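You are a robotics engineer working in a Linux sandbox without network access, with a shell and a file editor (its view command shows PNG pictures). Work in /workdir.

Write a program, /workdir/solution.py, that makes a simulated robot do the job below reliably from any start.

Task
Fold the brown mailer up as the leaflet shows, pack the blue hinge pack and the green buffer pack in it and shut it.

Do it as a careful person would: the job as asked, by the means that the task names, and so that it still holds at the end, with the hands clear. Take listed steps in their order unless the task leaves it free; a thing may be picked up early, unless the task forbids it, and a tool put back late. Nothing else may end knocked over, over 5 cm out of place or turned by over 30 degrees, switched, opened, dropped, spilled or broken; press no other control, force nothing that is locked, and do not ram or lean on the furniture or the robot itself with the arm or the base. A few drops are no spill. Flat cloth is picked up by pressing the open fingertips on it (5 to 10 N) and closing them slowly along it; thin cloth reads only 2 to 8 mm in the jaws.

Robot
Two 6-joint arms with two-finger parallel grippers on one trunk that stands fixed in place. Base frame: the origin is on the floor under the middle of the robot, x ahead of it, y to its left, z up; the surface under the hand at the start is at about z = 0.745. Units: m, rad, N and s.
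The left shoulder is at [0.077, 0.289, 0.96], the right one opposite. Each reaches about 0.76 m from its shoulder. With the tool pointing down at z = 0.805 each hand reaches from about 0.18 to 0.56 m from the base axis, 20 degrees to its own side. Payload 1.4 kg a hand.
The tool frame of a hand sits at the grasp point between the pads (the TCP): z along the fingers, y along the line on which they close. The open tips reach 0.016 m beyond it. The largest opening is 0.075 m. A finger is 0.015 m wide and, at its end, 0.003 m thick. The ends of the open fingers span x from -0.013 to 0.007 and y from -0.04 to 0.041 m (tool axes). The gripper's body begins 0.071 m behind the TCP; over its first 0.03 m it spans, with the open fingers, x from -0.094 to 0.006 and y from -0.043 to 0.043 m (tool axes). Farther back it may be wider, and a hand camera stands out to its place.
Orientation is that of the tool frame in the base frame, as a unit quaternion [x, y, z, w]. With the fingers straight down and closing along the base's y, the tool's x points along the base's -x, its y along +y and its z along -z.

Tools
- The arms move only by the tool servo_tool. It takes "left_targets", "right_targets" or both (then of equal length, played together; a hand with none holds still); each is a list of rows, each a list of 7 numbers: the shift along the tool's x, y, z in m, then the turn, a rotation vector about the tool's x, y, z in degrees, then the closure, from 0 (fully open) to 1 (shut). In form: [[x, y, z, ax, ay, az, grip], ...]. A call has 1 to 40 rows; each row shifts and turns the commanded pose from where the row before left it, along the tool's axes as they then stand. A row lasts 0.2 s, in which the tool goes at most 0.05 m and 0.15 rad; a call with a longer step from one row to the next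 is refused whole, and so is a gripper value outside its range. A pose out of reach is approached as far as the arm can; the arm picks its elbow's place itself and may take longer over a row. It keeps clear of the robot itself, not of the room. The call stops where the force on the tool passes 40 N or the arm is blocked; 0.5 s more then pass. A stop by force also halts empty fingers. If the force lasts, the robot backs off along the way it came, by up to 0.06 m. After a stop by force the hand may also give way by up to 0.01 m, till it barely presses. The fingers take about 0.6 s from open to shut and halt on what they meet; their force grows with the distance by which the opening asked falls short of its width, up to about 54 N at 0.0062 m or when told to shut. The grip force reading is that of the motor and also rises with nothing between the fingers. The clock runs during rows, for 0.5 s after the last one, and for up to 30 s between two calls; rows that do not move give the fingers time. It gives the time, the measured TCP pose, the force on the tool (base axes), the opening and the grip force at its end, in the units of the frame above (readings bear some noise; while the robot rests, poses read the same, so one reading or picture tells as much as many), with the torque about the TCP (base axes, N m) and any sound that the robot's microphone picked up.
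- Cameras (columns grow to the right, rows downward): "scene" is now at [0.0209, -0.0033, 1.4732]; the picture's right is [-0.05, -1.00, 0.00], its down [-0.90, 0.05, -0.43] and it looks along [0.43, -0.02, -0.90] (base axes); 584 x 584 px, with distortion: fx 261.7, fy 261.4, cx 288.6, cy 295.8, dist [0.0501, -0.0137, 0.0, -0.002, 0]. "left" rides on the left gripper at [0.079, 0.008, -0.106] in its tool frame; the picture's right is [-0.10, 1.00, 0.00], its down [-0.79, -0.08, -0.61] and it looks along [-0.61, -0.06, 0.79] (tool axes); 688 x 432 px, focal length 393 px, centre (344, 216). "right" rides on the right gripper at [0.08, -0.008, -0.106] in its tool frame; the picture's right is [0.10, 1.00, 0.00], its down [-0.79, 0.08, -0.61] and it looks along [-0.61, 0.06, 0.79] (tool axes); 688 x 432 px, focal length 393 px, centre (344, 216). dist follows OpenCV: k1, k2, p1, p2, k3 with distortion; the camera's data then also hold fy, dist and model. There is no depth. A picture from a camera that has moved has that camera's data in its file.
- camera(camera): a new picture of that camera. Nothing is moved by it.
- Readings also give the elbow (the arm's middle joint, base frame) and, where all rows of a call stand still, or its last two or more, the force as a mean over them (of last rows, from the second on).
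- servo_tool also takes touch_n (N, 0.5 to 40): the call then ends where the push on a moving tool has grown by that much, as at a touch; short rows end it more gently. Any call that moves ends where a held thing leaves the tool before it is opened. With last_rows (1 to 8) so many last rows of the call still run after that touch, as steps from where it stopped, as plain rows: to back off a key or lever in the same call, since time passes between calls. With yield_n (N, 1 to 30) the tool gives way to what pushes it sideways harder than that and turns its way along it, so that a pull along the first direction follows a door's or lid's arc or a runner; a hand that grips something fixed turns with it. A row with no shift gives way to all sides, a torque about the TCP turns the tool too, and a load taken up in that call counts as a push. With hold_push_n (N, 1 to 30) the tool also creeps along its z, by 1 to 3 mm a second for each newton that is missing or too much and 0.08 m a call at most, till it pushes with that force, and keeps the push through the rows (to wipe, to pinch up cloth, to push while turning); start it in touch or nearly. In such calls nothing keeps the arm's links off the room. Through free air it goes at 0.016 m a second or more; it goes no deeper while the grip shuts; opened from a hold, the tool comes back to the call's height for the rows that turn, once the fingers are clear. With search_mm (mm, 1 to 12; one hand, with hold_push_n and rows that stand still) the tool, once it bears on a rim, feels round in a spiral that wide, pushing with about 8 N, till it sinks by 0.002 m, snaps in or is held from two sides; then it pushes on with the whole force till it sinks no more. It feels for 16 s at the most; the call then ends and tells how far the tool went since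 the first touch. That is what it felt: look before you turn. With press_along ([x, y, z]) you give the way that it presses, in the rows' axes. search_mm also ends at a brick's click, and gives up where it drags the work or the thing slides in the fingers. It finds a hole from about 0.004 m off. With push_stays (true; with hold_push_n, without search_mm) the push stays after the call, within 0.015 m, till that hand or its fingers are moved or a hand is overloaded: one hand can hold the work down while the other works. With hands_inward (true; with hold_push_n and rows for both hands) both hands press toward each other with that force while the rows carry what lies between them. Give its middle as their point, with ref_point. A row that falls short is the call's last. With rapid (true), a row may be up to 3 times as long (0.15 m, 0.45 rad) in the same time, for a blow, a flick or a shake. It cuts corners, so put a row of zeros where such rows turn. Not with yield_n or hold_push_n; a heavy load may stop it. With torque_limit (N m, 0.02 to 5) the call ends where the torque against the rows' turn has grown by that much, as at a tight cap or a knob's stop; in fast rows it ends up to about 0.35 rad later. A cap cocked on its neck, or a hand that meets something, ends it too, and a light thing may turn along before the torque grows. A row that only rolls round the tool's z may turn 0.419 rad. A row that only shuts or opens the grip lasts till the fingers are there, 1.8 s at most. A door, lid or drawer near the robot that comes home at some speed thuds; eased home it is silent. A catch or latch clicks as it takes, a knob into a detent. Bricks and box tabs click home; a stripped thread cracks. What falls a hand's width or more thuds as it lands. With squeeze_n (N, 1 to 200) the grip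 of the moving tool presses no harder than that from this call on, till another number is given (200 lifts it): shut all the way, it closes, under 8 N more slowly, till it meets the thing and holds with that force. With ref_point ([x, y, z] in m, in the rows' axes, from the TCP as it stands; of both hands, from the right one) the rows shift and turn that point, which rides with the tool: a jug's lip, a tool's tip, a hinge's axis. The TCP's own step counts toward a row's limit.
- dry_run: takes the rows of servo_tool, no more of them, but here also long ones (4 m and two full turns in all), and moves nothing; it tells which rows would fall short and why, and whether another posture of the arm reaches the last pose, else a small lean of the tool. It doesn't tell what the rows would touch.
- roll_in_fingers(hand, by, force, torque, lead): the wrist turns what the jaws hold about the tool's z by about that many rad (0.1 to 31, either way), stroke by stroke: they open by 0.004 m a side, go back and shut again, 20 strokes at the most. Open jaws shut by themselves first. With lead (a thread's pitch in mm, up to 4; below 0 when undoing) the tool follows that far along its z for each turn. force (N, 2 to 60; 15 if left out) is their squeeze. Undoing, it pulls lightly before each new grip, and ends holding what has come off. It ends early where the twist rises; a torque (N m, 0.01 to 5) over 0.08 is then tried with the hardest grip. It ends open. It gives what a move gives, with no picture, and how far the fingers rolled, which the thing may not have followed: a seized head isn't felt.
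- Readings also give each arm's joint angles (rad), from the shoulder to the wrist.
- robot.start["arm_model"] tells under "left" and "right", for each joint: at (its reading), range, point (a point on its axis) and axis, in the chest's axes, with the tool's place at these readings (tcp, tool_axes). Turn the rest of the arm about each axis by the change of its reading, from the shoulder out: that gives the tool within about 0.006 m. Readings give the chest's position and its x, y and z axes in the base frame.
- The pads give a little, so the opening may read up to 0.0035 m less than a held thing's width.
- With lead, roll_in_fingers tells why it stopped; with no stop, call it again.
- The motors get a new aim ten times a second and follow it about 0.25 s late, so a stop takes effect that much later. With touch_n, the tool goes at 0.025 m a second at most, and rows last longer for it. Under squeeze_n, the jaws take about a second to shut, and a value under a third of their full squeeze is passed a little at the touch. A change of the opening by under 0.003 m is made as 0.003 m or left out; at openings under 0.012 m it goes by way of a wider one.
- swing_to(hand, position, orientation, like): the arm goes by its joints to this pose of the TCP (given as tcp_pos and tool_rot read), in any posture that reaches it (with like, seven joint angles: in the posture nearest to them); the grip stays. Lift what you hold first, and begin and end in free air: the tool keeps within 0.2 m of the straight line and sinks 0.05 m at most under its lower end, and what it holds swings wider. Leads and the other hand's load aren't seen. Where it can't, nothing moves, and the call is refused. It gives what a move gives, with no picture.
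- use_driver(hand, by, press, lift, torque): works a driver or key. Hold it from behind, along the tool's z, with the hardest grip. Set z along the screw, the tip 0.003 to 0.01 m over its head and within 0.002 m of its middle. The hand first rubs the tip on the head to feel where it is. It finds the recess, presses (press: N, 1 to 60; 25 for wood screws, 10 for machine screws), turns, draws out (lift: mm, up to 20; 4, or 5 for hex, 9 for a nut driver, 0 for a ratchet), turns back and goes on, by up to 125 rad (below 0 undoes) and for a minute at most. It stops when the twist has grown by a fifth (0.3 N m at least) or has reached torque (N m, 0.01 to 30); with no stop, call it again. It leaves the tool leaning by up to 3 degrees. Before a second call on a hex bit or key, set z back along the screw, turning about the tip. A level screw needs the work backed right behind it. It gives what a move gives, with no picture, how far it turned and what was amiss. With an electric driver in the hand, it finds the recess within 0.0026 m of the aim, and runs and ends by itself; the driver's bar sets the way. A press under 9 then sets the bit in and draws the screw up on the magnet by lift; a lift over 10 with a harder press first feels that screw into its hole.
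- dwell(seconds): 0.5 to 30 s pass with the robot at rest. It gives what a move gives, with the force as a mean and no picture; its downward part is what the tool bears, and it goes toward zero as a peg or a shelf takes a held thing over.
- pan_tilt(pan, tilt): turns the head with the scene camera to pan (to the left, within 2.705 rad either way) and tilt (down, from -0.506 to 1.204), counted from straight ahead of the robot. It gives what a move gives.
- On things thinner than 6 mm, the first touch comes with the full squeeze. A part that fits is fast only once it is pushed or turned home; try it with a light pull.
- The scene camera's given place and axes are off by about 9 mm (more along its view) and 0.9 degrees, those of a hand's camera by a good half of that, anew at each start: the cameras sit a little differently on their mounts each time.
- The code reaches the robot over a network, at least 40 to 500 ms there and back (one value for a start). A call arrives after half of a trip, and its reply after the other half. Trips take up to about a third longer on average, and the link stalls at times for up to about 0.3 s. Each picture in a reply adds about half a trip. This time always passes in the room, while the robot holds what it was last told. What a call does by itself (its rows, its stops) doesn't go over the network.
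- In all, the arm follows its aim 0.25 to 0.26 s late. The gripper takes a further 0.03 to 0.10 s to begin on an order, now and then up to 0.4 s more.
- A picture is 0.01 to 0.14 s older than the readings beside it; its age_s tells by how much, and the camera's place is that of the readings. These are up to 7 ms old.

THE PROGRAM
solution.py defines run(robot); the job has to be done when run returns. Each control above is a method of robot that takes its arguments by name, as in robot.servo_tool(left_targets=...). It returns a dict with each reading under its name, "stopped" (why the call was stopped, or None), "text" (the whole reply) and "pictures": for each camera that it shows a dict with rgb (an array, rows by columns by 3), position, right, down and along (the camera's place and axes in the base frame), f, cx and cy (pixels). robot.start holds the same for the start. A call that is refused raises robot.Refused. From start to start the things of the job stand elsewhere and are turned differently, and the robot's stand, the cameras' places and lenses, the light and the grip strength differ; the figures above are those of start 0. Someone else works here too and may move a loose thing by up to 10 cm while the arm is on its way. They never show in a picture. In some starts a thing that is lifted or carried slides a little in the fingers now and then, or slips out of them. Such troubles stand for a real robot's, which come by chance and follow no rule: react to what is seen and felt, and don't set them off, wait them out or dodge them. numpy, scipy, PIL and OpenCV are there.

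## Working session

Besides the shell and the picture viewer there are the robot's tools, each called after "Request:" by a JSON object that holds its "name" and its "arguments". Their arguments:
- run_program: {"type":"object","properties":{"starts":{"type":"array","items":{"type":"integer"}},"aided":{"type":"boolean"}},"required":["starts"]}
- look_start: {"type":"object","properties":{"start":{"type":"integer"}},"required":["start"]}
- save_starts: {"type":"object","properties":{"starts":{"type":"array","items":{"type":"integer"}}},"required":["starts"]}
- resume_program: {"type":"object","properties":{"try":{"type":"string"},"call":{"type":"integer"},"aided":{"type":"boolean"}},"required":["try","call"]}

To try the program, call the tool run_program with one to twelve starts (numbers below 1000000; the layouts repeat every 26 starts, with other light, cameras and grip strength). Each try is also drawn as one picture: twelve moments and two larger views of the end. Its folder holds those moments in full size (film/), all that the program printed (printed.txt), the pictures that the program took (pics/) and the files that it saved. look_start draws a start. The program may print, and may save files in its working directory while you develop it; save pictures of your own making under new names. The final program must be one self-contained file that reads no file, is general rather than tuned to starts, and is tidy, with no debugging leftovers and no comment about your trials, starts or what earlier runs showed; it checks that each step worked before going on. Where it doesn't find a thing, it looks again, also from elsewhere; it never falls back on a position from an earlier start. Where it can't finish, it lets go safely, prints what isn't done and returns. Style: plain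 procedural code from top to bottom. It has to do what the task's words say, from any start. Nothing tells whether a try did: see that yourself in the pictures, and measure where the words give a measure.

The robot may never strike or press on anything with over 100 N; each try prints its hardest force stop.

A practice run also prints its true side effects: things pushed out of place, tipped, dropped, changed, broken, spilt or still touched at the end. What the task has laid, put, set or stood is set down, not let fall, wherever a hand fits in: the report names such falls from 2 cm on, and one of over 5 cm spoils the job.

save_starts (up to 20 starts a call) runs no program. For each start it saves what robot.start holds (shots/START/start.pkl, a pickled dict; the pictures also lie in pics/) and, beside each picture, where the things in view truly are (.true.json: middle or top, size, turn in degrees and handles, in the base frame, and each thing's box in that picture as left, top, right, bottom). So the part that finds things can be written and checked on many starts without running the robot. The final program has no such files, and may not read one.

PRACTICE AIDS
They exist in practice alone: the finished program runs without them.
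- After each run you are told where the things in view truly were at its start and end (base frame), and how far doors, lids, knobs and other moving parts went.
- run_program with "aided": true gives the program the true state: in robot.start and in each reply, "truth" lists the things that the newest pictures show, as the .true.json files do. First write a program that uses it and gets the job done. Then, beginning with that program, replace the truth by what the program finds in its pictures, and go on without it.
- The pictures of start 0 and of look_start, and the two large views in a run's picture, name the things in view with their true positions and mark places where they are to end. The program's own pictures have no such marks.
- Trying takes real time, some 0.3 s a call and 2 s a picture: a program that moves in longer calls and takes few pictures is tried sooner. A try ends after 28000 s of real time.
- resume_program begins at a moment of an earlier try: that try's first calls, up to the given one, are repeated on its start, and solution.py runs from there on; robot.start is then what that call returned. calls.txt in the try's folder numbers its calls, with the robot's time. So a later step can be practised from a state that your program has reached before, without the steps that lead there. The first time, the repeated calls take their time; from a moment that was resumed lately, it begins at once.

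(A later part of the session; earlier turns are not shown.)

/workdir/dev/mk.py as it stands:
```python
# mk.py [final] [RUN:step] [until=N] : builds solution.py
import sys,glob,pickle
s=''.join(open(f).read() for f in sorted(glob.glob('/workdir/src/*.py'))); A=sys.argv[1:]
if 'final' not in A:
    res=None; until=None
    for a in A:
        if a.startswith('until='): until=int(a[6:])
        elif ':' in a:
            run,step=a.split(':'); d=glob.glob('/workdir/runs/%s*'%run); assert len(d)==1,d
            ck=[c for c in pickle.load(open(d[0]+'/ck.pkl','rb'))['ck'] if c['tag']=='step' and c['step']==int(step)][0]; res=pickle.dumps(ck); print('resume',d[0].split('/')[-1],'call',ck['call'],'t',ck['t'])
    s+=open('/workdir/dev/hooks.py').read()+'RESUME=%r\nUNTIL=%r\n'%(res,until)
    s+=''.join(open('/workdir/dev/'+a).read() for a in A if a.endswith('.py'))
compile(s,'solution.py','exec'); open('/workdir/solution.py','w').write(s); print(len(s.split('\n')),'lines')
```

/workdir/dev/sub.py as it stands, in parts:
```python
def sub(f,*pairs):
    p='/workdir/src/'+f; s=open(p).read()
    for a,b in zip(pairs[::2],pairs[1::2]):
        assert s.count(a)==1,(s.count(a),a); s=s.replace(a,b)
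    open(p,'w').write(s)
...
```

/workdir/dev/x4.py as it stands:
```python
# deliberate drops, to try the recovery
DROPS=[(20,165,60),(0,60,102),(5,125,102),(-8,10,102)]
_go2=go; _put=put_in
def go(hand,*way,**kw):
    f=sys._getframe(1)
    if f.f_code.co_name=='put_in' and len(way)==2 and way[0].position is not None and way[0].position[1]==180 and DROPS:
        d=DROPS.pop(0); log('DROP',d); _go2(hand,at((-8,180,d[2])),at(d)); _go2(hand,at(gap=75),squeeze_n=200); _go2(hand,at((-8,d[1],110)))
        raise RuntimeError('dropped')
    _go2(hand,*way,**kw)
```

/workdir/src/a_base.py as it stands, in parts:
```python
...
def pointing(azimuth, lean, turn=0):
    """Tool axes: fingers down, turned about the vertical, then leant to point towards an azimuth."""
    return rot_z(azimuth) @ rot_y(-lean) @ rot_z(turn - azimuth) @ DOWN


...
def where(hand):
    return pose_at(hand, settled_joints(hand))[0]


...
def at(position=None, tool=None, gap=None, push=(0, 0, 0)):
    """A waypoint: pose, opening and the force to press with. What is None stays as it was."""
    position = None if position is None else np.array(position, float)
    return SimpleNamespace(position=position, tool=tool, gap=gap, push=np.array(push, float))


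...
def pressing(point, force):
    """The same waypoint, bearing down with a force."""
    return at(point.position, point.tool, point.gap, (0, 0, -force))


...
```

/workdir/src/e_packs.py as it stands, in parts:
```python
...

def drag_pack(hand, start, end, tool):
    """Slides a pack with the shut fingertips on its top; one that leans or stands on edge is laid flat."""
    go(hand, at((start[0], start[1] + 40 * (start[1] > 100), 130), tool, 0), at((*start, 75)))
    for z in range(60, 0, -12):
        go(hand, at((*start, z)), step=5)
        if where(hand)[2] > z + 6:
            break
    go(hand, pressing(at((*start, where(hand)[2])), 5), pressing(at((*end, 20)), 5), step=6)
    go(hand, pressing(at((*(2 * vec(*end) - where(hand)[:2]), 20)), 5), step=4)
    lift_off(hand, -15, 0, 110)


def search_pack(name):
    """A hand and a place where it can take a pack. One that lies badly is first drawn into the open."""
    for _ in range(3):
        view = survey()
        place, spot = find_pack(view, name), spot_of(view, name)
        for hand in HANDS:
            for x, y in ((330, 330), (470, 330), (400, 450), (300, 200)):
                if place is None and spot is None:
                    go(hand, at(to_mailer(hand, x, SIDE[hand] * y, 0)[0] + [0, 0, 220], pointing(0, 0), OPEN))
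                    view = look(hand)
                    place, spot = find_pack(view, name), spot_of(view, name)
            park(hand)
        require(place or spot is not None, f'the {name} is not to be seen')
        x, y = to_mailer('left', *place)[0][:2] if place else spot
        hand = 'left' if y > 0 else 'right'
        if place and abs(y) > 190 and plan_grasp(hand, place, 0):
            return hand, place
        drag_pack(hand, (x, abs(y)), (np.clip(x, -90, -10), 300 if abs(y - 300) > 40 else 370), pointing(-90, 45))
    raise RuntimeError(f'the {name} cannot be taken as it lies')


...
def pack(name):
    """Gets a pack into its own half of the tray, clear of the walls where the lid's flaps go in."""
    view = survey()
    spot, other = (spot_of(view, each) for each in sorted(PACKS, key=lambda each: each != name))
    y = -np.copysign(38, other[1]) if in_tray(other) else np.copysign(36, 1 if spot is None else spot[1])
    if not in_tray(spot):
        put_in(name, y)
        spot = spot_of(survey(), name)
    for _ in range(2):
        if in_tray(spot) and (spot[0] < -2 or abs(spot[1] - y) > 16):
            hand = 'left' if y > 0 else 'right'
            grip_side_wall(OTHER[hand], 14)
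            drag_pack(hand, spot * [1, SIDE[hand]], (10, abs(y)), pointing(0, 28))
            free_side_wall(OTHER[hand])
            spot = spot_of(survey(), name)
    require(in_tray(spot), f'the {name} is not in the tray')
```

```bash
cd /workdir; cat src/d_walls.py
```

```text
# ------------------------------------------------------------------------------ holding and lifting

def bear_on(hand, x, y, tool, gap, force):
    """Holds flat card down with the fingertips."""
    go(hand, at((x, y, 130), tool, gap), at((x, y, 14)))
    go(hand, at((x, y, 3)), pressing(at((x, y, 3)), force), step=4)


def brace(hand):
    bear_on(hand, 0, 42, pointing(-90, 30, -90), 52.5, 14)


def lift_off(hand, x=0, y=10, z=130):
    """Eases a hand off what it bears on, takes it away by this much and parks it."""
    position = where(hand)
    go(hand, at(position), at(position + [x, y, z]))
    park(hand)


def flick(hand, edge, width, gap, top):
    """Bends up a flat flap: one fingertip is drawn onto its edge and whipped up, which hooks it."""
    tool = pointing(-90, 20)

    def fingertip(inward, z):
        return at(vec(edge[0], edge[1] - inward, z) - tool[:, 1] * gap / 2, tool, gap)

    def on_arc(angle):
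        return fingertip(width - (width - 11) * cos(angle), 2 + (width - 11) * sin(angle))

    for _ in range(3):
        go(hand, fingertip(-4, max(50, where(hand)[2] - 40)), fingertip(-4, 12))
        go(hand, fingertip(-4, 1), pressing(fingertip(-4, 1), 2.5), step=4)
        table = min(8, where(hand)[2] - fingertip(0, 0).position[2])
        go(hand, pressing(fingertip(-2, table), 2), pressing(fingertip(25, table), 1.5), step=4)
        wait(1)
        go(hand, fingertip(width - (width - 25) * cos(45), table + width * sin(45)), step=100, rapid=True)
        wait(0.5)
        if where(hand)[1] - aim(hand).position[1] > 6.5:
            break
        go(hand, fingertip(-15, 45), fingertip(-15, 70))
    go(hand, on_arc(55), on_arc(65), on_arc(top), step=10)
    wait(2)
    go(hand, on_arc(60), on_arc(45), fingertip(-15, 55), fingertip(-25, 75))


# ------------------------------------------------------------------------- the front and back walls

FRONT, BACK = -1, 1

# Corners of the hand camera and of the gripper's body, in the tool's axes.
BULK = np.array([(96, y, z) for y in (-20, 20) for z in (-116, -146)]
                + [(x, y, -83) for x in (6, -94) for y in (-45, 45)])


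def on_ear(end, wall, ear, up, out, slant=20, gap=None):
    """The jaws round the ear of an end wall, so far up the wall and out along the ear."""
    upward = vec(end * cos(wall), 0, sin(wall))
    outward = vec(-end * sin(wall) * sin(ear), cos(ear), cos(wall) * sin(ear))
    z, x = -outward * cos(slant) - upward * sin(slant), outward * sin(slant) - upward * cos(slant)
    return at(vec(end * 66.5, 105, 1.5) + upward * up + outward * out, np.column_stack([x, np.cross(z, x), z]), gap)


def by_back_ear(wall, ear, clearance, x=0):
    """The back wall held by its ear, with the mailer lifted as far as the gripper's bulk needs."""
    point = on_ear(BACK, wall, ear, 45, 38)
    return moved(point, x=x, z=max(0, clearance - (BULK @ point.tool.T + point.position)[:, 2].min()))


def on_front_wall(angle, up, gap=None):
    return on_ear(FRONT, angle, 0, up, -135, 90, gap)


def bend_up_back_ear(hand):
    """Lifts the flat blank's back ear, and by it draws the blank in far enough to swing the lid up."""
    beside = on_ear(BACK, 0, 36, 42, 90, 0, 38)
    bear_on(OTHER[hand], 20, 30, pointing(-90, 30), 0, 14)
    for _ in range(5):
        flick(hand, (95, 165), 60, OPEN, 84)
        go(hand, beside, on_ear(BACK, 0, 36, 42, 38, 0))
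        if pinch(hand):
            break
        go(hand, at(gap=38), beside, moved(beside, z=40))
    require(opening(hand) > 1, 'the back ear cannot be lifted')
    lift_off(OTHER[hand])
    shift = min(0, 320 - S.box['x'])
    go(hand, moved(aim(hand), x=shift), step=12)
    note_shift(hand, shift)
    go(hand, at(gap=38), beside)
    S.box[f'{hand} back ear'] = 36


def raise_back_wall(hand):
    """Overbends the back wall by its ear, then swings it back so that the front comes off the table."""
    wall, ear = S.box['back'], S.box[f'{hand} back ear']
    go(hand, on_ear(BACK, wall, ear, 45, 85, gap=38), on_ear(BACK, wall, ear, 45, 38))
    require(pinch(hand), 'the back ear is not in the jaws')
    shift = 420 - S.box['x']
    swing = ((20, 33, 10, 0), (45, 25, 20, 0), (70, 15, 25, 0), (90, 5, 25, shift / 3),
             (110, 0, 20, shift * 2 / 3), (130, -8, 22, shift), (148, -18, 22, shift))
    go(hand, *(by_back_ear(*pose) for pose in swing if pose[0] > wall), step=10, turn=4)
    note_shift(hand, shift)
    S.box.update({'back': 77, 'lid': 1, f'{hand} back ear': 8})
    require(opening(hand) > 1, 'the back ear has slipped out of the jaws')
    wait(28)
    swing = ((130, -8, 22), (110, 0, 20), (90, 5, 20), (75, 12, 15), (58, 20, 10))
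    go(hand, *(by_back_ear(*pose) for pose in swing), step=10, turn=4)
    note_shift(hand, 12, -4, 3.3)


def raise_front_wall(hand):
    """Takes the front wall while the other hand keeps it off the table, and folds it up."""
    other = OTHER[hand]
    around = on_front_wall(47, 34, OPEN)
    go(hand, moved(around, x=-45, z=110))
    for _ in range(3):
        go(hand, moved(around, x=-45, z=12))
        go(hand, moved(around, z=8), step=8)
        if pinch(hand):
            break
        go(hand, at(gap=OPEN), moved(around, x=-45, z=12))
        go(other, moved(aim(other), z=5), step=4)
    require(opening(hand) < 10, 'the front wall is not in the jaws')
    go(other, by_back_ear(74, 16, 6), step=10, turn=3)
    held = aim(other)
    go(other, at(gap=22))
    go(other, at(held.position - 70 * held.tool[:, 2] + [0, 0, 10]))
    park(other)
    shift = vec(408 - S.box['x'], SIDE[hand] * (np.clip(S.box['y'], -130, 130) - S.box['y']), 0)
    turn, way = -S.box['yaw'] * SIDE[hand], []
    for angle, share in ((60, 0), (75, 0.3), (90, 0.7), (105, 1)):
        point = on_front_wall(angle, 30)
        way.append(at(rot_z(share * turn) @ point.position + share * shift + [0, 0, 2], rot_z(share * turn) @ point.tool))
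    go(hand, *way, step=10, turn=4)
    note_shift(hand, *shift[:2], turn)
    go(hand, on_front_wall(85, 30), on_front_wall(58, 30), step=10, turn=4)
    go(hand, at(gap=22))
    go(hand, on_front_wall(58, 120))


def raise_end_walls():
    hand = S.lead
    survey({'back': 0}, {'back': 40}, {'back': 75})
    if S.box['back'] < 20:
        bend_up_back_ear(hand)
        survey()
        S.box['back'] = 0
    raise_back_wall(hand)
    raise_front_wall(OTHER[hand])
    survey({'front': 50}, {'front': 0})
    require(S.box['front'] > 25 and S.box['back'] > 55, 'an end wall has not stayed up')


def crease_front_wall():
    """Pushes the front wall far over, so that it stays nearly upright."""
    hand, tool = OTHER[S.lead], pointing(0, 20, -90)

    def behind_wall(angle, up=50, force=0):
        return at((-66.5 - up * cos(angle) - 4.5 * sin(angle), -40, 1.5 + up * sin(angle) - 4.5 * cos(angle)),
                  tool, 0, vec(sin(angle), 0, cos(angle)) * force)

    survey()
    bear_on(OTHER[hand], 0, 205, pointing(-90, 30), 0, 22)
    go(hand, at((-135, -40, 100), tool, 0), at((-130, -40, 45)))
    go(hand, *(behind_wall(angle, force=angle / 45) for angle in (30, 45, 60, 80, 100, 120, 135, 146)), step=10)
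    wait(10)
    go(hand, behind_wall(130), behind_wall(110, 55), behind_wall(80, 60), at((-100, -40, 120)))
    park(hand)
    lift_off(OTHER[hand])
    survey({'front': 79}, {'front': 50})
    require(S.box['front'] > 65, 'the front wall has not stayed up')


# ---------------------------------------------------------------------------------------- the ears

def behind_ear(end, wall, ear, up, out, tool=None):
    """The shut fingertips against the outer face of an ear."""
    share = np.interp(ear, (50, 110), (0, 1))
    if tool is None:
        tool = pointing(-85 + 10 * share, 50, -20 - 25 * share) if end == FRONT else pointing(-90 + 30 * share, 50, 45 * share)
    outside = vec(end * sin(wall) * cos(ear), sin(ear), -cos(wall) * cos(ear))
    return at(on_ear(end, wall, ear, up, out).position + 4.5 * outside, tool, 0)


def push_in_ear(hand, end, wall):
    """Folds an ear in, pushing low on it so that its wall is not bent."""
    start = behind_ear(end, wall, -15, 18, 56)
    go(hand, moved(start, y=70, z=90), moved(start, y=35, z=10), start)
    swing = ((0, 18, 50), (20, 18, 47), (40, 20, 45), (60, 22, 45), (80, 23, 45), (100, 23, 45), (120, 23, 45), (135, 23, 45))
    go(hand, *(behind_ear(end, wall, *pose) for pose in swing), step=12)
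    wait(3)
    back = [behind_ear(end, wall, ear, 23, 45) for ear in (120, 95, 65)]
    go(hand, *back, moved(back[-1], y=50, z=40), step=15)
    go(hand, moved(aim(hand), y=20, z=60))


def overbend_ear(hand, end):
    """Folds an ear further in, once its wall is held upright by the other side."""
    tool = pointing(-90, 30, -95) if end == FRONT else pointing(-42, 40, -90)
    swing = [behind_ear(end, 88, ear, 40, 46, tool) for ear in (35, 55, 75, 95, 115, 135, 158)]
    go(hand, moved(swing[0], y=20, z=70), swing[0])
    go(hand, *swing[1:], step=12)
    wait(8)
    go(hand, *swing[5:1:-1], moved(swing[2], y=25, z=70), step=15)


def fold_ears(hand):
    survey()
    brace(OTHER[hand])
    push_in_ear(hand, FRONT, 78)
    push_in_ear(hand, BACK, S.box['back'])
    park(hand)
    lift_off(OTHER[hand])
    S.box[f'{hand} front ear'] = 70
    survey({f'{hand} back ear': 72}, {f'{hand} back ear': 10})
    require(S.box['back'] > 60, 'the back wall has fallen')
    require(S.box[f'{hand} back ear'] > 50, f'the {hand} back ear has not stayed in')


# ----------------------------------------------------------------------------------- the side walls

def across(y, z, lean, gap, pitch=28, x=-14):
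    """The jaws closing across a side wall, leant outwards and pitched to keep clear of the lid."""
    return at((x, y, z), rot_x(-lean) @ pointing(0, pitch), gap)


def spanning(inner, outer):
    """The jaws with their two fingertips at these (y, z)."""
    (y, z), span = (vec(*inner) + outer) / 2, vec(*outer) - inner
    return across(y, z, -np.degrees(np.arctan2(span[1], span[0])), np.linalg.norm(span))


def outer_tip_at(y, z, lean, gap):
    return across(y - gap / 2 * cos(lean), z + gap / 2 * sin(lean), lean, gap, pitch=25)


def inner_tip_at(y, z, lean, gap):
    return across(y + gap / 2 * cos(lean), z - gap / 2 * sin(lean), lean, gap)


def on_strip(outer, bend, along, under=0):
    """The (y, z) of a point on the side strip, so far beyond the top of its outer wall."""
    return (108 + 68 * cos(outer) + along * cos(outer + bend) + under * sin(outer + bend),
            1.5 + 68 * sin(outer) + along * sin(outer + bend) - under * cos(outer + bend))


def by_strip(outer, bend, along=42, gap=0):
    return across(*on_strip(outer, bend, along), 90 - outer - bend, gap, pitch=25)


def on_inner_wall(drop, along):
    """The (y, z) of a point on the inner wall as it turns down from the top of the outer one."""
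    return 101 - along * cos(drop) - 1.5 * sin(drop), 69.5 - along * sin(drop) + 1.5 * cos(drop)


def lift_strip(hand):
    """Gets a side strip off the table and creases it, so that it stays raised."""
    for _ in range(6):
        flick(hand, (0, 248), 72, 30, 75)
        go(hand, outer_tip_at(275, 50, 45, 60), outer_tip_at(266, 4, 55, 60), outer_tip_at(222, 4, 55, 60), step=12)
        if pinch(hand):
            break
        go(hand, at(gap=52), outer_tip_at(275, 50, 45, 60))
    require(opening(hand) > 1, f'the {hand} side strip cannot be lifted')
    go(hand, *(by_strip(*pose) for pose in ((15, 28), (30, 20), (45, 15), (60, 12), (80, 10))), step=12, turn=4)
    wait(5)
    go(hand, by_strip(60, 12), by_strip(40, 12), step=12, turn=4)
    go(hand, at(gap=30))
    go(hand, by_strip(40, 10, 95, 30), inner_tip_at(270, 90, 48, 0))


def stand_up_strip(hand):
    """Pushes the strip up from below till one finger is behind the outer wall and one over the rest."""
    go(hand, inner_tip_at(270, 50, 52, 0), inner_tip_at(262, 18, 52, 0), inner_tip_at(235, 25, 54, 0),
       inner_tip_at(*on_strip(20, 15, 37, 3), 56, 0))
    go(hand, inner_tip_at(*on_strip(40, 20, 37, 3), 58, 20), inner_tip_at(*on_strip(60, 22, 37, 3), 60, 45),
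       inner_tip_at(*on_strip(80, 25, 37, 3), 62, 62), spanning((86, 99), (116, 45)), spanning((71, 83), (111, 42)),
       step=10, turn=4)


def crease_strip(hand):
    go(hand, spanning((67, 72), (111, 39)), spanning((66, 62), (111, 36)), spanning((68, 52), (111, 32)), step=10, turn=4)
    wait(10)


def roll_in_strip(hand):
    """Rolls the inner wall down over the ears, then pinches the double wall and slides it into its slots."""
    roll = ((32, 50, 111, 25), (45, 56, 111, 18), (60, 56, 111, 15), (72, 56, 111, 14), (80, 56, 109.5, 12))
    go(hand, *(spanning(on_inner_wall(drop, along), outer) for drop, along, *outer in roll), across(103, 14, 0, 10),
       step=8, turn=3)
    S.heard = ''
    for _ in range(3):
        go(hand, at(gap=0), squeeze_n=200)
        wait(1)
        go(hand, across(104.5, 28, 0, 0), step=4, turn=2)
        go(hand, at(gap=0), squeeze_n=18)
        go(hand, *(pressing(across(104.5, 22 - force / 3, 0, 0), force) for force in (8, 16, 20)), step=4)
        wait(2)
        go(hand, at(where(hand)), step=4)
        if 'click' in S.heard:
            break
        go(hand, at(gap=16), across(104.5, 24, 0, 16), step=4)
    go(hand, at(gap=24), squeeze_n=200)
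    lift_off(hand, -10, 0, 100)


def clamp_ears(hand):
    """Holds the mailer down and its end walls upright by the ears of the side that is still open."""
    go(hand, at((0, 200, 170), pointing(-90, 20, 45), OPEN), at((0, 92, 100), pointing(-90, 50, 90)))
    go(hand, at((0, 92, 76)), pressing(at((0, 92, 73)), 5), step=4)
    go(hand, pressing(at((0, 92, 72)), 12), pressing(at((0, 92, 68), gap=24), 20), step=0.7)


def unclamp_ears(hand):
    position = where(hand)
    go(hand, at(position), at(position + [0, 10, 40]), at((0, 200, 170), pointing(-90, 20, 45)))
    park(hand)


def grip_side_wall(hand, force=0, x=-14):
    """Holds the tray by a finished side wall, bearing down with a force."""
    go(hand, across(104.5, 130, 0, 30, x=x), across(104.5, 45, 0, 30, x=x))
    require(pinch(hand), f'the {hand} side wall is not in the jaws')
    go(hand, pressing(aim(hand), force), step=4)


def free_side_wall(hand):
    go(hand, at(where(hand)))
    go(hand, at(gap=30))
    lift_off(hand, -20, 0, 100)


def survey_side(hand):
    """Looks at a side strip; tells whether it is locked in."""
    names = [f'{hand} {part}' for part in ('outer', 'top', 'inner')]
    survey(*(dict(zip(names, angles)) for angles in ((90, 90, 90), (70, 60, 70), (50, 45, 60), (35, 10, 10), (1, 1, 1))))
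    return S.box[names[0]] > 82


def fold_side_wall(order):
    """Rolls the first or the second side strip up over its ears and locks it into the floor."""
    hand = S.lead if order == 'first' else OTHER[S.lead]
    other = OTHER[hand]
    if not survey_side(hand):
        flat = S.box[f'{hand} outer'] < 20
        if order == 'first':
            brace(other)
        else:
            grip_side_wall(other, 14)
        if flat and order == 'second':
            overbend_ear(hand, FRONT)
            overbend_ear(hand, BACK)
        if flat:
            lift_strip(hand)
        stand_up_strip(hand)
        if order == 'first':
            lift_off(other)
            clamp_ears(other)
        crease_strip(hand)
        if order == 'first':
            unclamp_ears(other)
        roll_in_strip(hand)
        if order == 'second':
            free_side_wall(other)
        S.box.update({'front': 88, 'back': 88, f'{hand} front ear': 90, f'{hand} back ear': 90})
        require(survey_side(hand), f'the {hand} side wall has not locked')
    go(hand, at((0, 103, 130), pointing(0, 22, -90), 0), at((0, 103, 85)))
    go(hand, at((0, 103, 73)), pressing(at((0, 103, 72)), 22), step=4)
    wait(2)
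    go(hand, at((0, 103, 72)), at((0, 103, 130)))
    require(survey_side(hand), f'the {hand} side wall has not locked')


def centre_mailer():
    """Slides the tray by a side wall to where both hands reach all round it."""
    hand = S.lead
    survey()
    grip_side_wall(hand)
    S.box.update(x=420, y=0, yaw=0)
    go(hand, across(104.5, 45, 0, 0), step=12, turn=3)
    free_side_wall(hand)
    survey()
    require(np.hypot(S.box['x'] - 420, S.box['y']) < 20 and abs(S.box['yaw']) < 8, 'the tray has not come along')
```

```bash
cd /workdir; cat src/b_see.py; tail -40 runs/067_start20/log.txt | cut -c1-220
```

```text
# ------------------------------------------------------------------------------------- the cameras

def look(camera):
    """A new picture with its camera's lens and true place. The table's brightness is about 1."""
    picture = S.robot.camera(camera=camera)['pictures'][camera]
    colour = cv2.GaussianBlur(picture['rgb'].astype('float32'), (0, 0), 0.7)
    colour /= np.percentile(colour.mean(2), 80)
    axes = np.column_stack([picture['right'], picture['down'], picture['along']])
    view = SimpleNamespace(
        camera=camera, colour=colour, light=colour.mean(2), warm=colour[..., 0] - colour[..., 2],
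        position=np.array(picture['position']) * 1000, axes=Rotation.from_matrix(axes).as_matrix(),
        lens=np.array([[picture['f'], 0, picture['cx']], [0, picture.get('fy', picture['f']), picture['cy']],
                       [0, 0, 1]], float), distortion=np.array(picture.get('dist', np.zeros(5)), float),
        clutter=np.zeros(colour.shape[:2], bool))
    if camera in HANDS:
        arm = S.arm[camera]
        if arm.mount is None:
            tool = Rotation.from_quat(S.reply[f'{camera}_tool_rot']).as_matrix()
            offset = view.position - np.array(S.reply[f'{camera}_tcp_pos']) * 1000
            arm.mount = (tool.T @ offset - [0, 0, TIP], tool.T @ view.axes)
        view.joints = settled_joints(camera)
        view.position, view.axes = hand_camera(camera, view.joints, arm.errors)
    elif S.scene:
        view.position, view.axes, view.clutter = S.scene.position, S.scene.axes, S.scene.clutter
    return view


def camera_mount(hand, errors):
    position, axes = S.arm[hand].mount
    return position + errors[12:15], rotation(errors[15:18]) @ axes


def hand_camera(hand, joints, errors):
    position, tool, _ = forward(hand, joints + joint_errors(errors, joints))
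    offset, axes = camera_mount(hand, errors)
    return position + tool @ offset, tool @ axes


def placed(view, position, axes):
    """The same view with its camera in another place."""
    return SimpleNamespace(**dict(vars(view), position=position, axes=axes))


def project(view, points):
    """Pixels of points; those that the lens cannot see are put far outside the picture."""
    seen = (points - view.position) @ view.axes
    depth = np.where(seen[..., 2] > 20, seen[..., 2], np.nan)
    x, y = seen[..., 0] / depth, seen[..., 1] / depth
    k1, k2, p1, p2, k3 = view.distortion
    r2 = x * x + y * y
    radial = np.where(r2 < 3, 1 + k1 * r2 + k2 * r2 ** 2 + k3 * r2 ** 3, np.nan)
    bent = np.stack([x * radial + 2 * p1 * x * y + p2 * (r2 + 2 * x * x),
                     y * radial + 2 * p2 * x * y + p1 * (r2 + 2 * y * y)], axis=-1)
    return np.nan_to_num(bent * np.diag(view.lens)[:2] + view.lens[:2, 2], nan=-999)


def rays_of(view, pixels):
    flat = cv2.undistortPoints(np.array(pixels, float).reshape(-1, 1, 2), view.lens, view.distortion)
    return np.c_[flat[:, 0], np.ones(len(flat))] @ view.axes.T


def pick(image, pixels):
    return cv2.remap(image, pixels.astype('float32'), None, cv2.INTER_LINEAR)


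def grown(mask, pixels):
    """A mask made wider, or narrower, by so many pixels."""
    change = cv2.dilate if pixels > 0 else cv2.erode
    return change(mask.astype('uint8'), np.ones((2 * abs(pixels) + 1,) * 2, 'uint8')) > 0


def shows_card(view, box, pixels):
    """For each pixel, whether a panel of the mailer lies on its ray."""
    rays, hit = rays_of(view, pixels), np.zeros(len(pixels), bool)
    for axes, origin, (normals, limits) in zip(*panel_frames(box), PANEL_SIDES):
        start, runs = (view.position - origin) @ axes, rays @ axes
        depth = (np.copysign(1.5, start[2]) - start[2]) / (runs[:, 2] + 1e-12)
        hit |= (depth > 0) & ((start[:2] + depth[:, None] * runs[:, :2]) @ normals.T < limits + 0.01).all(1)
    return hit


def edge_points(view, box):
    """Points on the edges of the panels' faces that look at the camera, and the edges' directions."""
    axes, origins = (part[EDGE_PANEL] for part in panel_frames(box))
    points, faces = np.einsum('nij,nj->ni', axes, EDGE_POINT) + origins, axes[:, :, 2]
    points += 1.5 * faces * np.sign(np.sum((view.position - points) * faces, axis=1))[:, None]
    return points, np.cross(np.einsum('nij,nj->ni', axes, EDGE_NORMAL), faces)


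def rim(view, box, margin):
    """The edge points on the mailer's outline in a picture: indices, pixels and outward normals."""
    points, directions = edge_points(view, box)
    pixels = project(view, points)
    runs = project(view, points + directions) - pixels
    lengths = np.linalg.norm(runs, axis=1)
    normals = runs[:, ::-1] * [1, -1] / (lengths[:, None] + 1e-9)
    normals[shows_card(view, box, pixels + 0.8 * normals)] *= -1
    free = (lengths > 0.1) & (pixels > 6).all(1) & (pixels < np.array(view.light.shape[::-1]) - 7).all(1)
    for distance in (-2, -0.8, 0.8, margin):
        free &= shows_card(view, box, pixels + distance * normals) == (distance < 0)
    return np.flatnonzero(free), pixels[free], normals[free]


def robust_step(slopes, shifts, scale, spread, towards=0):
    """The change of some parameters that best explains shifts of edges, heedless of outliers."""
    step = np.zeros(len(spread))
    for _ in range(10):
        weighted = slopes / (1 + ((shifts - slopes @ step) / max(0.5, scale)) ** 2)[:, None]
        information = slopes.T @ weighted
        step = np.linalg.solve(information + np.diag(1 / spread ** 2), weighted.T @ shifts + towards / spread ** 2)
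    return step, information, np.sum(np.abs(shifts - slopes @ step) < 1)


# ---------------------------------------------------------------- measuring the arms by the blank

# Where a hand stands to picture the blank (x from the robot, y from the blank), and how it points.
LOOKS = [((320, 110, 170), (0, 0, 0)), ((350, 50, 100), (0, 0, -30)), ((340, 130, 130), (-90, 30, 0)),
         ((370, 170, 160), (0, 0, -90)), ((430, 130, 120), (-90, 15, -100)), ((320, 100, 100), (-90, 15, -70)),
         ((360, 20, 150), (-60, 25, -20)), ((420, 170, 90), (-90, 45, -30)), ((380, 200, 120), (0, 25, -60)),
         ((340, 70, 140), (0, 10, 20))]
BLANK = flat_blank(0, 0, 0, 0)


def match_blank(view, box, reach, turn):
    """How well, and where near a place, the flat blank fits the picture laid out on the table."""
    grid = np.arange(-350 - reach, 351 + reach, 4.0)
    x, y = np.meshgrid(grid + box['x'], grid + box['y'], indexing='ij')
    pixels = project(view, np.stack([x, y, np.full_like(x, box['z'] + 3)], axis=-1))
    light = pick(view.light, pixels)
    lit, warmth = light > 0.45, pick(view.warm, pixels) / np.maximum(light, 0.45)
    require(lit.any(), f'the {view.camera} camera does not see the table')
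    low, high = np.percentile(warmth[lit], (15, 90))
    card = ((np.clip((warmth - low) / (high - low + 1e-6), 0, 1) - 0.5) * lit).astype('float32')
    matches = []
    for yaw in box['yaw'] + np.arange(-turn, turn + 0.1, 1.5):
        shape = np.zeros((176, 176), 'uint8')
        for *_, outline in PANELS.values():
            corners = np.array(outline) @ rot_z(yaw)[:2, :2].T + 350
            cv2.fillPoly(shape, [np.int32(corners[:, ::-1] * 4)], 1, shift=4)
        scores = cv2.matchTemplate(card, np.float32(2.0 * shape - grown(shape, 8)), cv2.TM_CCORR) / shape.sum()
        row, column = np.unravel_index(scores.argmax(), scores.shape)
        matches.append((scores.max(), box['x'] + 4 * row - reach, box['y'] + 4 * column - reach, yaw))
    score, x, y, yaw = max(matches)
    return score, flat_blank(x, y, box['z'], yaw)


def seen_from(box, position, axes):
    box_axes, origin = frame_of(box)
    return box_axes.T @ (position - origin), box_axes.T @ axes


def blank_edges(view, reach):
    """The blank's outline in a picture, with the shift from each point to the edge that is seen."""
    indices, pixels, normals = rim(view, BLANK, np.clip(reach, 3, 8))
    if len(indices) == 0:
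        return indices, pixels, normals, np.zeros(0)
    steps = np.arange(-reach - 7, reach + 7.1, 0.5)
    across = pixels[:, None] + normals[:, None] * steps[:, None]
    warm, lit = pick(view.warm, across), pick(view.light, across) > 0.45
    drop = (warm[:, 12:-16] - warm[:, 16:-12]) * (lit[:, 22:-6] | lit[:, 28:]) * lit[:, :-28]
    best = drop.argmax(1)
    before, peak, after = (drop[np.arange(len(best)), np.clip(best, 1, drop.shape[1] - 2) + k] for k in (-1, 0, 1))
    shifts = steps[14 + best] + np.clip((after - before) / np.maximum(2 * peak - before - after, 1e-6), -1, 1) / 4
    found = drop.max(1) > 0.05
    return indices[found], pixels[found], normals[found], shifts[found]


def sight_blank(view):
    """The view with its camera placed in the blank's frame by the blank's edges, or None."""
    view = placed(view, *seen_from(S.box, view.position, view.axes))
    view = placed(view, *seen_from(match_blank(view, BLANK, 60, 7.5)[1], view.position, view.axes))
    for reach in (24, 16, 10, 6, 4, 3):
        indices, pixels, normals, shifts = blank_edges(view, reach)
        if len(indices) < 40:
            return None
        points = edge_points(view, BLANK)[0][indices]
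        nudged = [placed(view, view.position + d[:3], rotation(d[3:]) @ view.axes) for d in np.eye(6) / 100]
        slopes = np.column_stack([np.sum((project(v, points) - pixels) * normals, axis=1) * 100 for v in nudged])
        step, information, fitting = robust_step(slopes, shifts, reach / 6, vec(10, 10, 10, 3, 3, 3))
        view = placed(view, view.position + step[:3], rotation(step[3:]) @ view.axes)
    view.covariance = 4 * np.linalg.inv(information + 1e-4 * np.eye(6))
    return view if fitting > max(40, 0.6 * len(indices)) else None


def fingertip_pixels(view, errors):
    """Where the open fingertips belong in a hand camera's picture."""
    half = OPEN / 2 + 1.2
    return project(placed(view, *camera_mount(view.camera, errors)), np.array([[4, -half, 0], [4, half, 0]]))


def find_fingertips(views):
    """The tops of the two dark shapes that stay put in a hand camera's pictures."""
    light, tips = np.percentile([view.light for view in views], 85, axis=0), []
    for left, top in np.int32(fingertip_pixels(views[0], np.zeros(18)) - [65, 70]):
        window = cv2.resize(np.float32(light[top:top + 150, left:left + 130]), None, fx=4, fy=4)
        dark = window < (np.percentile(window, 3) + np.median(window[:80])) / 2
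        labels = cv2.connectedComponents(dark.astype('uint8'))[1]
        require(labels[-1].any(), 'a fingertip is not in sight')
        rows, columns = np.nonzero(labels == np.bincount(labels[-1][labels[-1] > 0]).argmax())
        tips.append((left + (columns[rows < rows.min() + 10].mean() + 0.5) / 4 - 0.5, top + rows.min() / 4 - 0.5))
    return np.array(tips)


def adjust(sightings, fingertips, rough):
    """Finds the errors of both arms and the blank's place that explain the hand cameras' pictures."""
    spread = np.r_[np.tile([1.5] * 3 + [3] * 3 + [0.7] * 6 + [4] * 3 + [0.7] * 3, 2), 10, 10, 0.7, 1.5]
    prior = np.r_[np.zeros(36), rough['x'], rough['y'], TABLE, rough['yaw']]
    weights = []
    for view in sightings:
        jacobian = forward(view.camera, view.joints)[2] * np.radians(0.07) * np.repeat([1, 57.3], 3)[:, None]
        covariance = view.covariance + jacobian @ jacobian.T + np.diag(np.repeat([0.3, 0.04], 3) ** 2)
        weights.append(np.linalg.cholesky(np.linalg.inv(covariance)).T)

    def misfit(values):
        errors, parts = dict(left=values[:18], right=values[18:36]), [(values - prior) / spread]
        for view, weight in zip(sightings, weights):
            position, axes = seen_from(flat_blank(*values[36:]), *hand_camera(view.camera, view.joints, errors[view.camera]))
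            miss = weight @ np.r_[view.position - position, rotation_vector(view.axes @ axes.T)]
            parts.append(miss / (1 + miss @ miss / 30) ** 0.25 if len(sightings) > 6 else miss)
        parts += [(fingertip_pixels(view, errors[view.camera]) - tips).ravel() / 0.7 for view, tips in fingertips]
        return np.concatenate(parts)

    values = np.r_[S.arm['left'].errors, S.arm['right'].errors, [S.box[key] for key in ('x', 'y', 'z', 'yaw')]]
    result = least_squares(misfit, values, x_scale=spread, max_nfev=8)
    S.arm['left'].errors, S.arm['right'].errors = result.x[:18], result.x[18:36]
    S.box = flat_blank(*result.x[36:])
    return result.fun[40:].std()


def find_blank():
    """The flat blank's rough place, looked for with the head turned several ways if need be."""
    pan, tilt = S.robot.start['head pan, tilt']
    for turn, nod in ((0, 0), (0.3, -0.15), (-0.3, -0.15)):
        S.reply = S.robot.pan_tilt(pan=pan + turn, tilt=tilt + nod)
        score, box = match_blank(look('scene'), flat_blank(380, 20, TABLE, 0), 200, 21)
        if score > 0.3:
            return box
    raise RuntimeError('the flat mailer is not to be seen')


def calibrate():
    """The arms lie some degrees off their readings; the blank serves as a gauge to measure that."""
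    S.scene = None
    for hand in HANDS:
        park(hand)
    S.box = rough = find_blank()
    sightings, fingertips = [], []
    for hand in HANDS:
        views = []
        for (x, y, z), attitude in LOOKS:
            go(hand, at((x - rough['x'], y, z), pointing(*attitude), OPEN))
            views.append(look(hand))
            sightings += filter(None, [sight_blank(views[-1])])
            if len(views) in (1, 3):
                adjust(sightings, fingertips, rough)
        park(hand)
        require(sum(view.camera == hand for view in sightings) >= 6, f'the {hand} camera sees too little')
        fingertips.append((views[0], find_fingertips(views)))
    misfit = adjust(sightings, fingertips, rough)
    view = look('scene')
    now = match_blank(view, rough, 120, 9)[1]
    require(np.hypot(now['x'] - rough['x'], now['y'] - rough['y']) < 7, 'the mailer has been moved')
    require(misfit < 2, 'the pictures of the blank do not agree')
    view = sight_blank(view)
    require(view, 'the edges of the blank are not to be seen')
    for camera in (*HANDS, 'scene'):
        learn_tones(next(sighting for sighting in sightings + [view] if sighting.camera == camera))
    axes, origin = frame_of(S.box)
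    S.scene = SimpleNamespace(position=origin + axes @ view.position, axes=axes @ view.axes,
                              clutter=grown((brownness(view) > 0.35) & ~grown(silhouette(view, BLANK), 3), 1))
    S.lead = 'left' if S.box['y'] < 0 else 'right'


# ---------------------------------------------------------------- following the mailer as it folds

def silhouette(view, box):
    mask = np.zeros(view.light.shape, 'uint8')
    for axes, origin, (*_, outline) in zip(*panel_frames(box), PANELS.values()):
        corners = project(view, np.array(outline) @ axes[:, :2].T + origin)
        cv2.fillPoly(mask, [np.int32(np.round(corners * 16))], 1, shift=4)
    return mask > 0


def learn_tones(sighting):
    """Notes how warm the colours of the table and of the card are to a camera."""
    card, lit = silhouette(sighting, BLANK), sighting.light > 0.45
    warmth = sighting.warm / np.maximum(sighting.light, 0.1)
    S.tones[sighting.camera] = [np.median(warmth[part & lit]) for part in (grown(card, 12) & ~grown(card, 3), grown(card, -2))]


def brownness(view):
    """About 0 on the table and 1 on card."""
    table, card = S.tones[view.camera]
    return (view.warm - table * view.light) / np.maximum(view.light, 0.2) / (card - table)


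def evidence(view):
    """Above 0 where a pixel speaks for card, below 0 where it speaks against it."""
    return np.float32(np.clip(brownness(view) * 1.25, 0, 1) - 0.5) * ~view.clutter


def match_mailer(view, box, reach, turn):
    """The mailer's state, shifted and turned to where its silhouette fits the picture best."""
    field, middle = np.pad(evidence(view), reach), vec(box['x'], box['y'], box['z'] + 50)
    scale = (project(view, middle + np.eye(3)[:2]) - project(view, middle)).T
    matches = []
    for yaw in box['yaw'] + np.arange(-turn, turn + 0.1, 3):
        mask = np.uint8(silhouette(view, dict(box, yaw=yaw)))
        left, top, width, height = cv2.boundingRect(mask)
        scores = cv2.matchTemplate(field[top:top + height + 2 * reach, left:left + width + 2 * reach],
                                   np.float32(mask[top:top + height, left:left + width]), cv2.TM_CCORR)
        row, column = np.unravel_index(scores.argmax(), scores.shape)
        matches.append((scores.max(), *np.linalg.solve(scale, vec(column - reach, row - reach)), yaw))
    _, x, y, yaw = max(matches)
    return dict(box, x=box['x'] + x, y=box['y'] + y, yaw=yaw)


def fit_mailer(view, box, slack):
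    """Fits the mailer's place and the creases that have slack; also gives the share of edges that fit."""
    prior, slack = box, dict(slack, x=30, y=30, yaw=10)
    brown, warm = np.float32(brownness(view)), np.float32(view.warm - S.tones[view.camera][0] * view.light)
    for reach in (6, 5, 4, 3, 2, 2, 2):
        indices, pixels, normals = rim(view, box, 2.5)
        steps = np.arange(-reach - 3, reach + 3.1, 0.25)
        across = pixels[:, None] + normals[:, None] * steps[:, None]
        warmth, card = pick(warm, across), pick(brown, across)
        drop = (warmth[:, 8:-16] - warmth[:, 16:-8]) * (card[:, 24:] < 0.4) * (card[:, :-24] > 0.5)
        found = (drop.max(1) > 0.03) & (pick(np.float32(view.clutter), across).max(1) < 0.5)
        nudged = [edge_points(view, dict(box, **{name: box[name] + 0.1}))[0][indices] for name in slack]
        slopes = np.column_stack([np.sum((project(view, p) - pixels) * normals, axis=1) * 10 for p in nudged])
        step, _, fitting = robust_step(slopes[found], steps[12 + drop.argmax(1)][found], reach / 3,
                                       vec(*slack.values()), vec(*(prior[name] - box[name] for name in slack)))
        box = dict(box, **{name: box[name] + change for name, change in zip(slack, step)})
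    return box, fitting / len(indices)


def likeliest(view, boxes):
    field = evidence(view)
    return max(boxes, key=lambda box: field[silhouette(view, box)].sum())


def survey(*guesses):
    """Parks both hands and finds the mailer anew. Each guess is a way that some creases may now stand.

    Those creases are measured, too, unless the best guess has them exactly flat or exactly square.
    """
    for hand in HANDS:
        park(hand)
    for reach, turn in ((20, 9), (60, 30)):
        view = look('scene')
        box = likeliest(view, [match_mailer(view, dict(S.box, **guess), reach, turn) for guess in guesses or [{}]])
        slack = {name: 6 if 5 < box[name] < 85 and name != 'front' else 2
                 for name in PANELS if box[name] not in (0, 90)}
        box, share = fit_mailer(view, box, slack)
        if share > 0.45:
            S.box.update({name: box[name] for name in {'x', 'y', 'yaw', 'back'}.union(*guesses)})
            return view
    raise RuntimeError('the mailer does not look as it should')
298 SURVEY pack:3 at 416 2 -0.5 moved -0 0 q=0.92 miss=0 extra=0 F=88 B=89 Lid=1 
      TRUE box [0 0 0] -0 B=89 F=89 lI=93 lO=90 lT=86 lbe=90 lfe=90 rI=90 rO=90 rT=90 rbe=90 rfe=90
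302 t=807 l lift_off:3 [ 49 311 133] e [2 0 3] 1 F [ 0  0 -1] op 0  | box [0 0 0] -0 
305 SURVEY pack:6 at 416 2 -0.4 moved 0 -0 q=0.90 miss=1 extra=2 F=88 B=89 Lid=1 
      TRUE box [0 0 0] -0 B=89 F=89 lI=93 lO=90 lT=86 lbe=90 lfe=90 rI=90 rO=90 rT=90 rbe=90 rfe=90
DRAG pitch28 0 12 asked [  0. -50.] hand [  0.8 -19.9   0.7] pack [  0.2 -15.9   0. ] turn -0 [0.2, -0.1, 12.8] [0.6, 4.7, 11.0]
306 SURVEY pack:3 at 416 2 -0.4 moved 0 -0 q=0.89 miss=1 extra=0 F=88 B=89 Lid=1 
      TRUE box [0 0 0] -0 B=89 F=89 lI=93 lO=90 lT=86 lbe=90 lfe=90 rI=90 rO=90 rT=90 rbe=90 rfe=90
310 t=823 l lift_off:3 [ 53 346 134] e [1 0 1] 0 F [-1 -1 -2] op 25  | box [0 0 0] -0 
313 SURVEY pack:6 at 416 1 -0.4 moved -0 -0 q=0.90 miss=1 extra=0 F=88 B=89 Lid=1 
      TRUE box [0 1 0] -0 B=89 F=89 lI=93 lO=90 lT=86 lbe=90 lfe=90 rI=90 rO=90 rT=90 rbe=90 rfe=90
DRAG open 25 6 asked [ 0. 50.] hand [ 3.6 30.8  0.7] pack [ 2.9 29.1  0. ] turn -6 [-1.7, 1.0, 9.8] [-0.9, -3.6, 6.9]
314 SURVEY pack:3 at 416 2 -0.4 moved -0 0 q=0.89 miss=1 extra=0 F=88 B=89 Lid=1 
      TRUE box [1 0 0] -0 B=89 F=89 lI=93 lO=90 lT=86 lbe=90 lfe=90 rI=90 rO=90 rT=90 rbe=90 rfe=90
318 t=840 l lift_off:3 [ 53 318 134] e [ 2 -1  2] 0 F [0 0 0] op 25  | box [1 0 0] -0 
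321 SURVEY pack:6 at 416 1 -0.4 moved 0 -0 q=0.90 miss=1 extra=0 F=88 B=89 Lid=1 
      TRUE box [0 1 0] -0 B=89 F=89 lI=93 lO=90 lT=86 lbe=90 lfe=90 rI=90 rO=90 rT=90 rbe=90 rfe=90
DRAG open 25 12 asked [  0. -50.] hand [  1.3 -23.5   1.8] pack [  2.  -20.7   0. ] turn 0 [-0.6, 0.2, 16.4] [0.4, 5.0, 10.2]
322 SURVEY pack:3 at 417 1 -0.3 moved 0 0 q=0.90 miss=1 extra=1 F=88 B=89 Lid=1 
      TRUE box [0 1 0] -0 B=89 F=89 lI=93 lO=90 lT=86 lbe=90 lfe=90 rI=90 rO=90 rT=90 rbe=90 rfe=90
  ! 324 stopped in row 7 (left hand): the force on the tool passed its limit at 40 N (the readings are from after the stop); the commanded pose is now the measured one []
330 t=861 l lift_off:3 [ 58 291 131] e [1 3 2] 1 F [0 1 0] op 0  | box [0 1 0] -0 
333 SURVEY pack:6 at 416 1 -0.5 moved -0 -0 q=0.89 miss=1 extra=0 F=88 B=89 Lid=1 
      TRUE box [0 1 0] -0 B=89 F=89 lI=93 lO=90 lT=86 lbe=90 lfe=90 rI=90 rO=90 rT=90 rbe=90 rfe=90
DRAG upright 0 8 asked [  0. -50.] hand [  1.7 -35.   -0. ] pack [ -0.1 -27.8   0. ] turn -2 [1.9, 0.7, 8.0] [-1.9, 2.5, 6.7]
Traceback (most recent call last):
  File "solution.py", line 1626, in run
    try: _run(Proxy(robot)); log('== END t=%.0f'%S.reply['time_s'],_state(True))
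         ~~~~^^^^^^^^^^^^^^
  File "solution.py", line 1534, in run
    trouble = attempt(*step)
  File "solution.py", line 1614, in attempt
    D.step=[i for i,s in enumerate(_ALL) if s[1:]==(step,*a)][0]; log('== STEP',D.step,step.__name__,*a,'call',D.calls,'t=%.0f'%S.reply['time_s']); checkpoint('step'); r=_attempt(step,*a)
                                                                                                                                                                          ~~~~~~~~^^^^^^^^^
  File "solution.py", line 1521, in attempt
    return step(*arguments)
  File "solution.py", line 1647, in pack
    raise KeyboardInterrupt
KeyboardInterrupt
```

```bash
cd /workdir; cat dev/sub.py; python3 - <<'E'
import sys; sys.path.insert(0,'dev')
from sub import *
sub('src/e_packs.py',"def drag_pack(hand, start, end, tool):","def drag_pack(hand, start, end, tool, force):",
"pressing(at((*start, where(hand)[2])), 5), pressing(at((*end, 20)), 5), step=6)","pressing(at((*start, where(hand)[2])), force), pressing(at((*end, 20)), force), step=6)",
"where(hand)[:2]), 20)), 5), step=4)","where(hand)[:2]), 20)), force), step=4)",
"pointing(-90, 45))\n    raise","pointing(-90, 45), 14)\n    raise",
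"(10, abs(y)), pointing(0, 28))","(10, abs(y)), pointing(0, 28), 7)")
E
python3 dev/mk.py 063_start20:8 until=10 x4.py
```

```text
def sub(f,*pairs):
    p='/workdir/src/'+f; s=open(p).read()
    for a,b in zip(pairs[::2],pairs[1::2]):
        assert s.count(a)==1,(s.count(a),a); s=s.replace(a,b)
    open(p,'w').write(s)
def between(f,a,b,new):
    p='/workdir/src/'+f; s=open(p).read(); i=s.index(a); j=s.index(b,i) if b else len(s); open(p,'w').write(s[:i]+new+s[j:])
resume 063_start20 call 281 t 759.7
1648 linesTraceback (most recent call last):
  File "<stdin>", line 3, in <module>
  File "/workdir/dev/sub.py", line 2, in sub
    p='/workdir/src/'+f; s=open(p).read()
                           ~~~~^^^
FileNotFoundError: [Errno 2] No such file or directory: '/workdir/src/src/e_packs.py'
```

```bash
cd /workdir; python3 - <<'E'
import sys; sys.path.insert(0,'dev')
from sub import *
sub('e_packs.py',"def drag_pack(hand, start, end, tool):","def drag_pack(hand, start, end, tool, force):",
"pressing(at((*start, where(hand)[2])), 5), pressing(at((*end, 20)), 5), step=6)","pressing(at((*start, where(hand)[2])), force), pressing(at((*end, 20)), force), step=6)",
"where(hand)[:2]), 20)), 5), step=4)","where(hand)[:2]), 20)), force), step=4)",
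"pointing(-90, 45))\n    raise","pointing(-90, 45), 14)\n    raise",
"(10, abs(y)), pointing(0, 28))","(10, abs(y)), pointing(0, 28), 7)")
E
python3 dev/mk.py 063_start20:8 until=10 x4.py
```

```text
resume 063_start20 call 281 t 759.7
1648 lines
```

Request:
{"name": "resume_program", "arguments": {"try": "063_start20", "call": 281, "aided": true}}

```text
start 20: the program ran to its end; ended at 1110 s after 191 calls; force stops 0; side effects: none; picture: runs/068_start20/film.png
truly, at the start (base frame, m): brown mailer middle [0.425, -0.025, 0.746], turned -90.0 degrees; blue hinge pack middle [0.471, 0.326, 0.755], turned -110.0 degrees; brown mailer inside top [0.429, -0.025, 0.748], turned -90.0 degrees; green buffer pack middle [0.493, -0.383, 0.754], turned -87.0 degrees; brown mailer right front ear middle [0.326, -0.16, 0.746], turned to -0.0 degrees (shut 90.0, open 0.0); brown mailer front wall middle [0.325, -0.025, 0.746], turned to 0.0 degrees (shut 90.0, open 0.0); brown mailer right outer wall middle [0.425, -0.167, 0.746], turned to 0.0 degrees (shut 90.0, open 0.0); brown mailer right wall top middle [0.425, -0.205, 0.746], turned to 0.0 degrees (shut 90.0, open 0.0); brown mailer right inner wall middle [0.425, -0.242, 0.746], turned to 0.0 degrees (shut 90.0, open 0.0); brown mailer right back ear middle [0.524, -0.16, 0.746], turned to 0.0 degrees (shut 90.0, open 0.0); brown mailer left front ear middle [0.326, 0.11, 0.746], turned to -0.0 degrees (shut 90.0, open 0.0); brown mailer back wall middle [0.526, -0.025, 0.746], turned to -0.0 degrees (shut 90.0, open 0.0); brown mailer left outer wall middle [0.425, 0.117, 0.746], turned to 0.0 degrees (shut 90.0, open 0.0); brown mailer left wall top middle [0.425, 0.155, 0.746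], turned to 0.0 degrees (shut 90.0, open 0.0); brown mailer right lid wing middle [0.626, -0.148, 0.746], turned to 0.0 degrees (shut 90.0, open 0.0); brown mailer left back ear middle [0.524, 0.11, 0.746], turned to 0.0 degrees (shut 90.0, open 0.0)
truly, at the end (base frame, m): brown mailer middle [0.407, 0.001, 0.746], turned -91.0 degrees; blue hinge pack middle [0.423, 0.18, 0.755], turned -91.0 degrees; brown mailer inside top [0.411, 0.001, 0.748], turned -91.0 degrees; green buffer pack middle [0.493, -0.383, 0.754], turned -87.0 degrees; brown mailer left lid wing middle [0.477, 0.122, 0.881], turned to -0.2 degrees (shut 90.0, open 0.0); brown mailer right lid wing middle [0.473, -0.123, 0.881], turned to 0.0 degrees (shut 90.0, open 0.0); brown mailer left wall top middle [0.409, 0.106, 0.815], turned to 86.5 degrees (shut 90.0, open 0.0); brown mailer right wall top middle [0.405, -0.104, 0.815], turned to 89.8 degrees (shut 90.0, open 0.0); brown mailer left outer wall middle [0.409, 0.11, 0.781], turned to 89.6 degrees (shut 90.0, open 0.0); brown mailer right outer wall middle [0.405, -0.107, 0.781], turned to 89.6 degrees (shut 90.0, open 0.0); brown mailer left inner wall middle [0.409, 0.102, 0.781], turned to 92.9 degrees (shut 90.0, open 0.0); brown mailer right inner wall middle [0.405, -0.1, 0.781], turned to 89.6 degrees (shut 90.0, open 0.0); brown mailer front wall middle [0.34, 0.002, 0.78], turned to 89.3 degrees (shut 90.0, open 0.0); brown mailer tuck flap middle [0.476, 0.0, 0.975], turned to 0.0 degrees (shut 90.0, open 0.0); brown mailer lid middle [0.475, 0.0, 0.879], turned to 0.1 degrees (shut 90.0, open 0.0)
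truly, parts that move: brown mailer right front ear turns from 90 (shut) to 0 (open) degrees: -0 at the start, -0 to -0 on the way, -0 at the end; brown mailer front wall turns from 90 (shut) to 0 (open) degrees: 0 at the start, 0 to 89.3 on the way, 89.3 at the end; brown mailer right outer wall turns from 90 (shut) to 0 (open) degrees: 0 at the start, 0 to 89.6 on the way, 89.6 at the end; brown mailer right wall top turns from 90 (shut) to 0 (open) degrees: 0 at the start, 0 to 89.8 on the way, 89.8 at the end; brown mailer right inner wall turns from 90 (shut) to 0 (open) degrees: 0 at the start, 0 to 89.6 on the way, 89.6 at the end; brown mailer right back ear turns from 90 (shut) to 0 (open) degrees: 0 at the start, 0 to 0 on the way, 0 at the end; brown mailer left front ear turns from 90 (shut) to 0 (open) degrees: -0 at the start, -0 to 89.6 on the way, 89.6 at the end; brown mailer back wall turns from 90 (shut) to 0 (open) degrees: -0 at the start, -0 to 89.2 on the way, 89.2 at the end
Not done, because the blue hinge pack cannot be taken as it lies: packing the blue hinge pack, packing the green buffer pack
```

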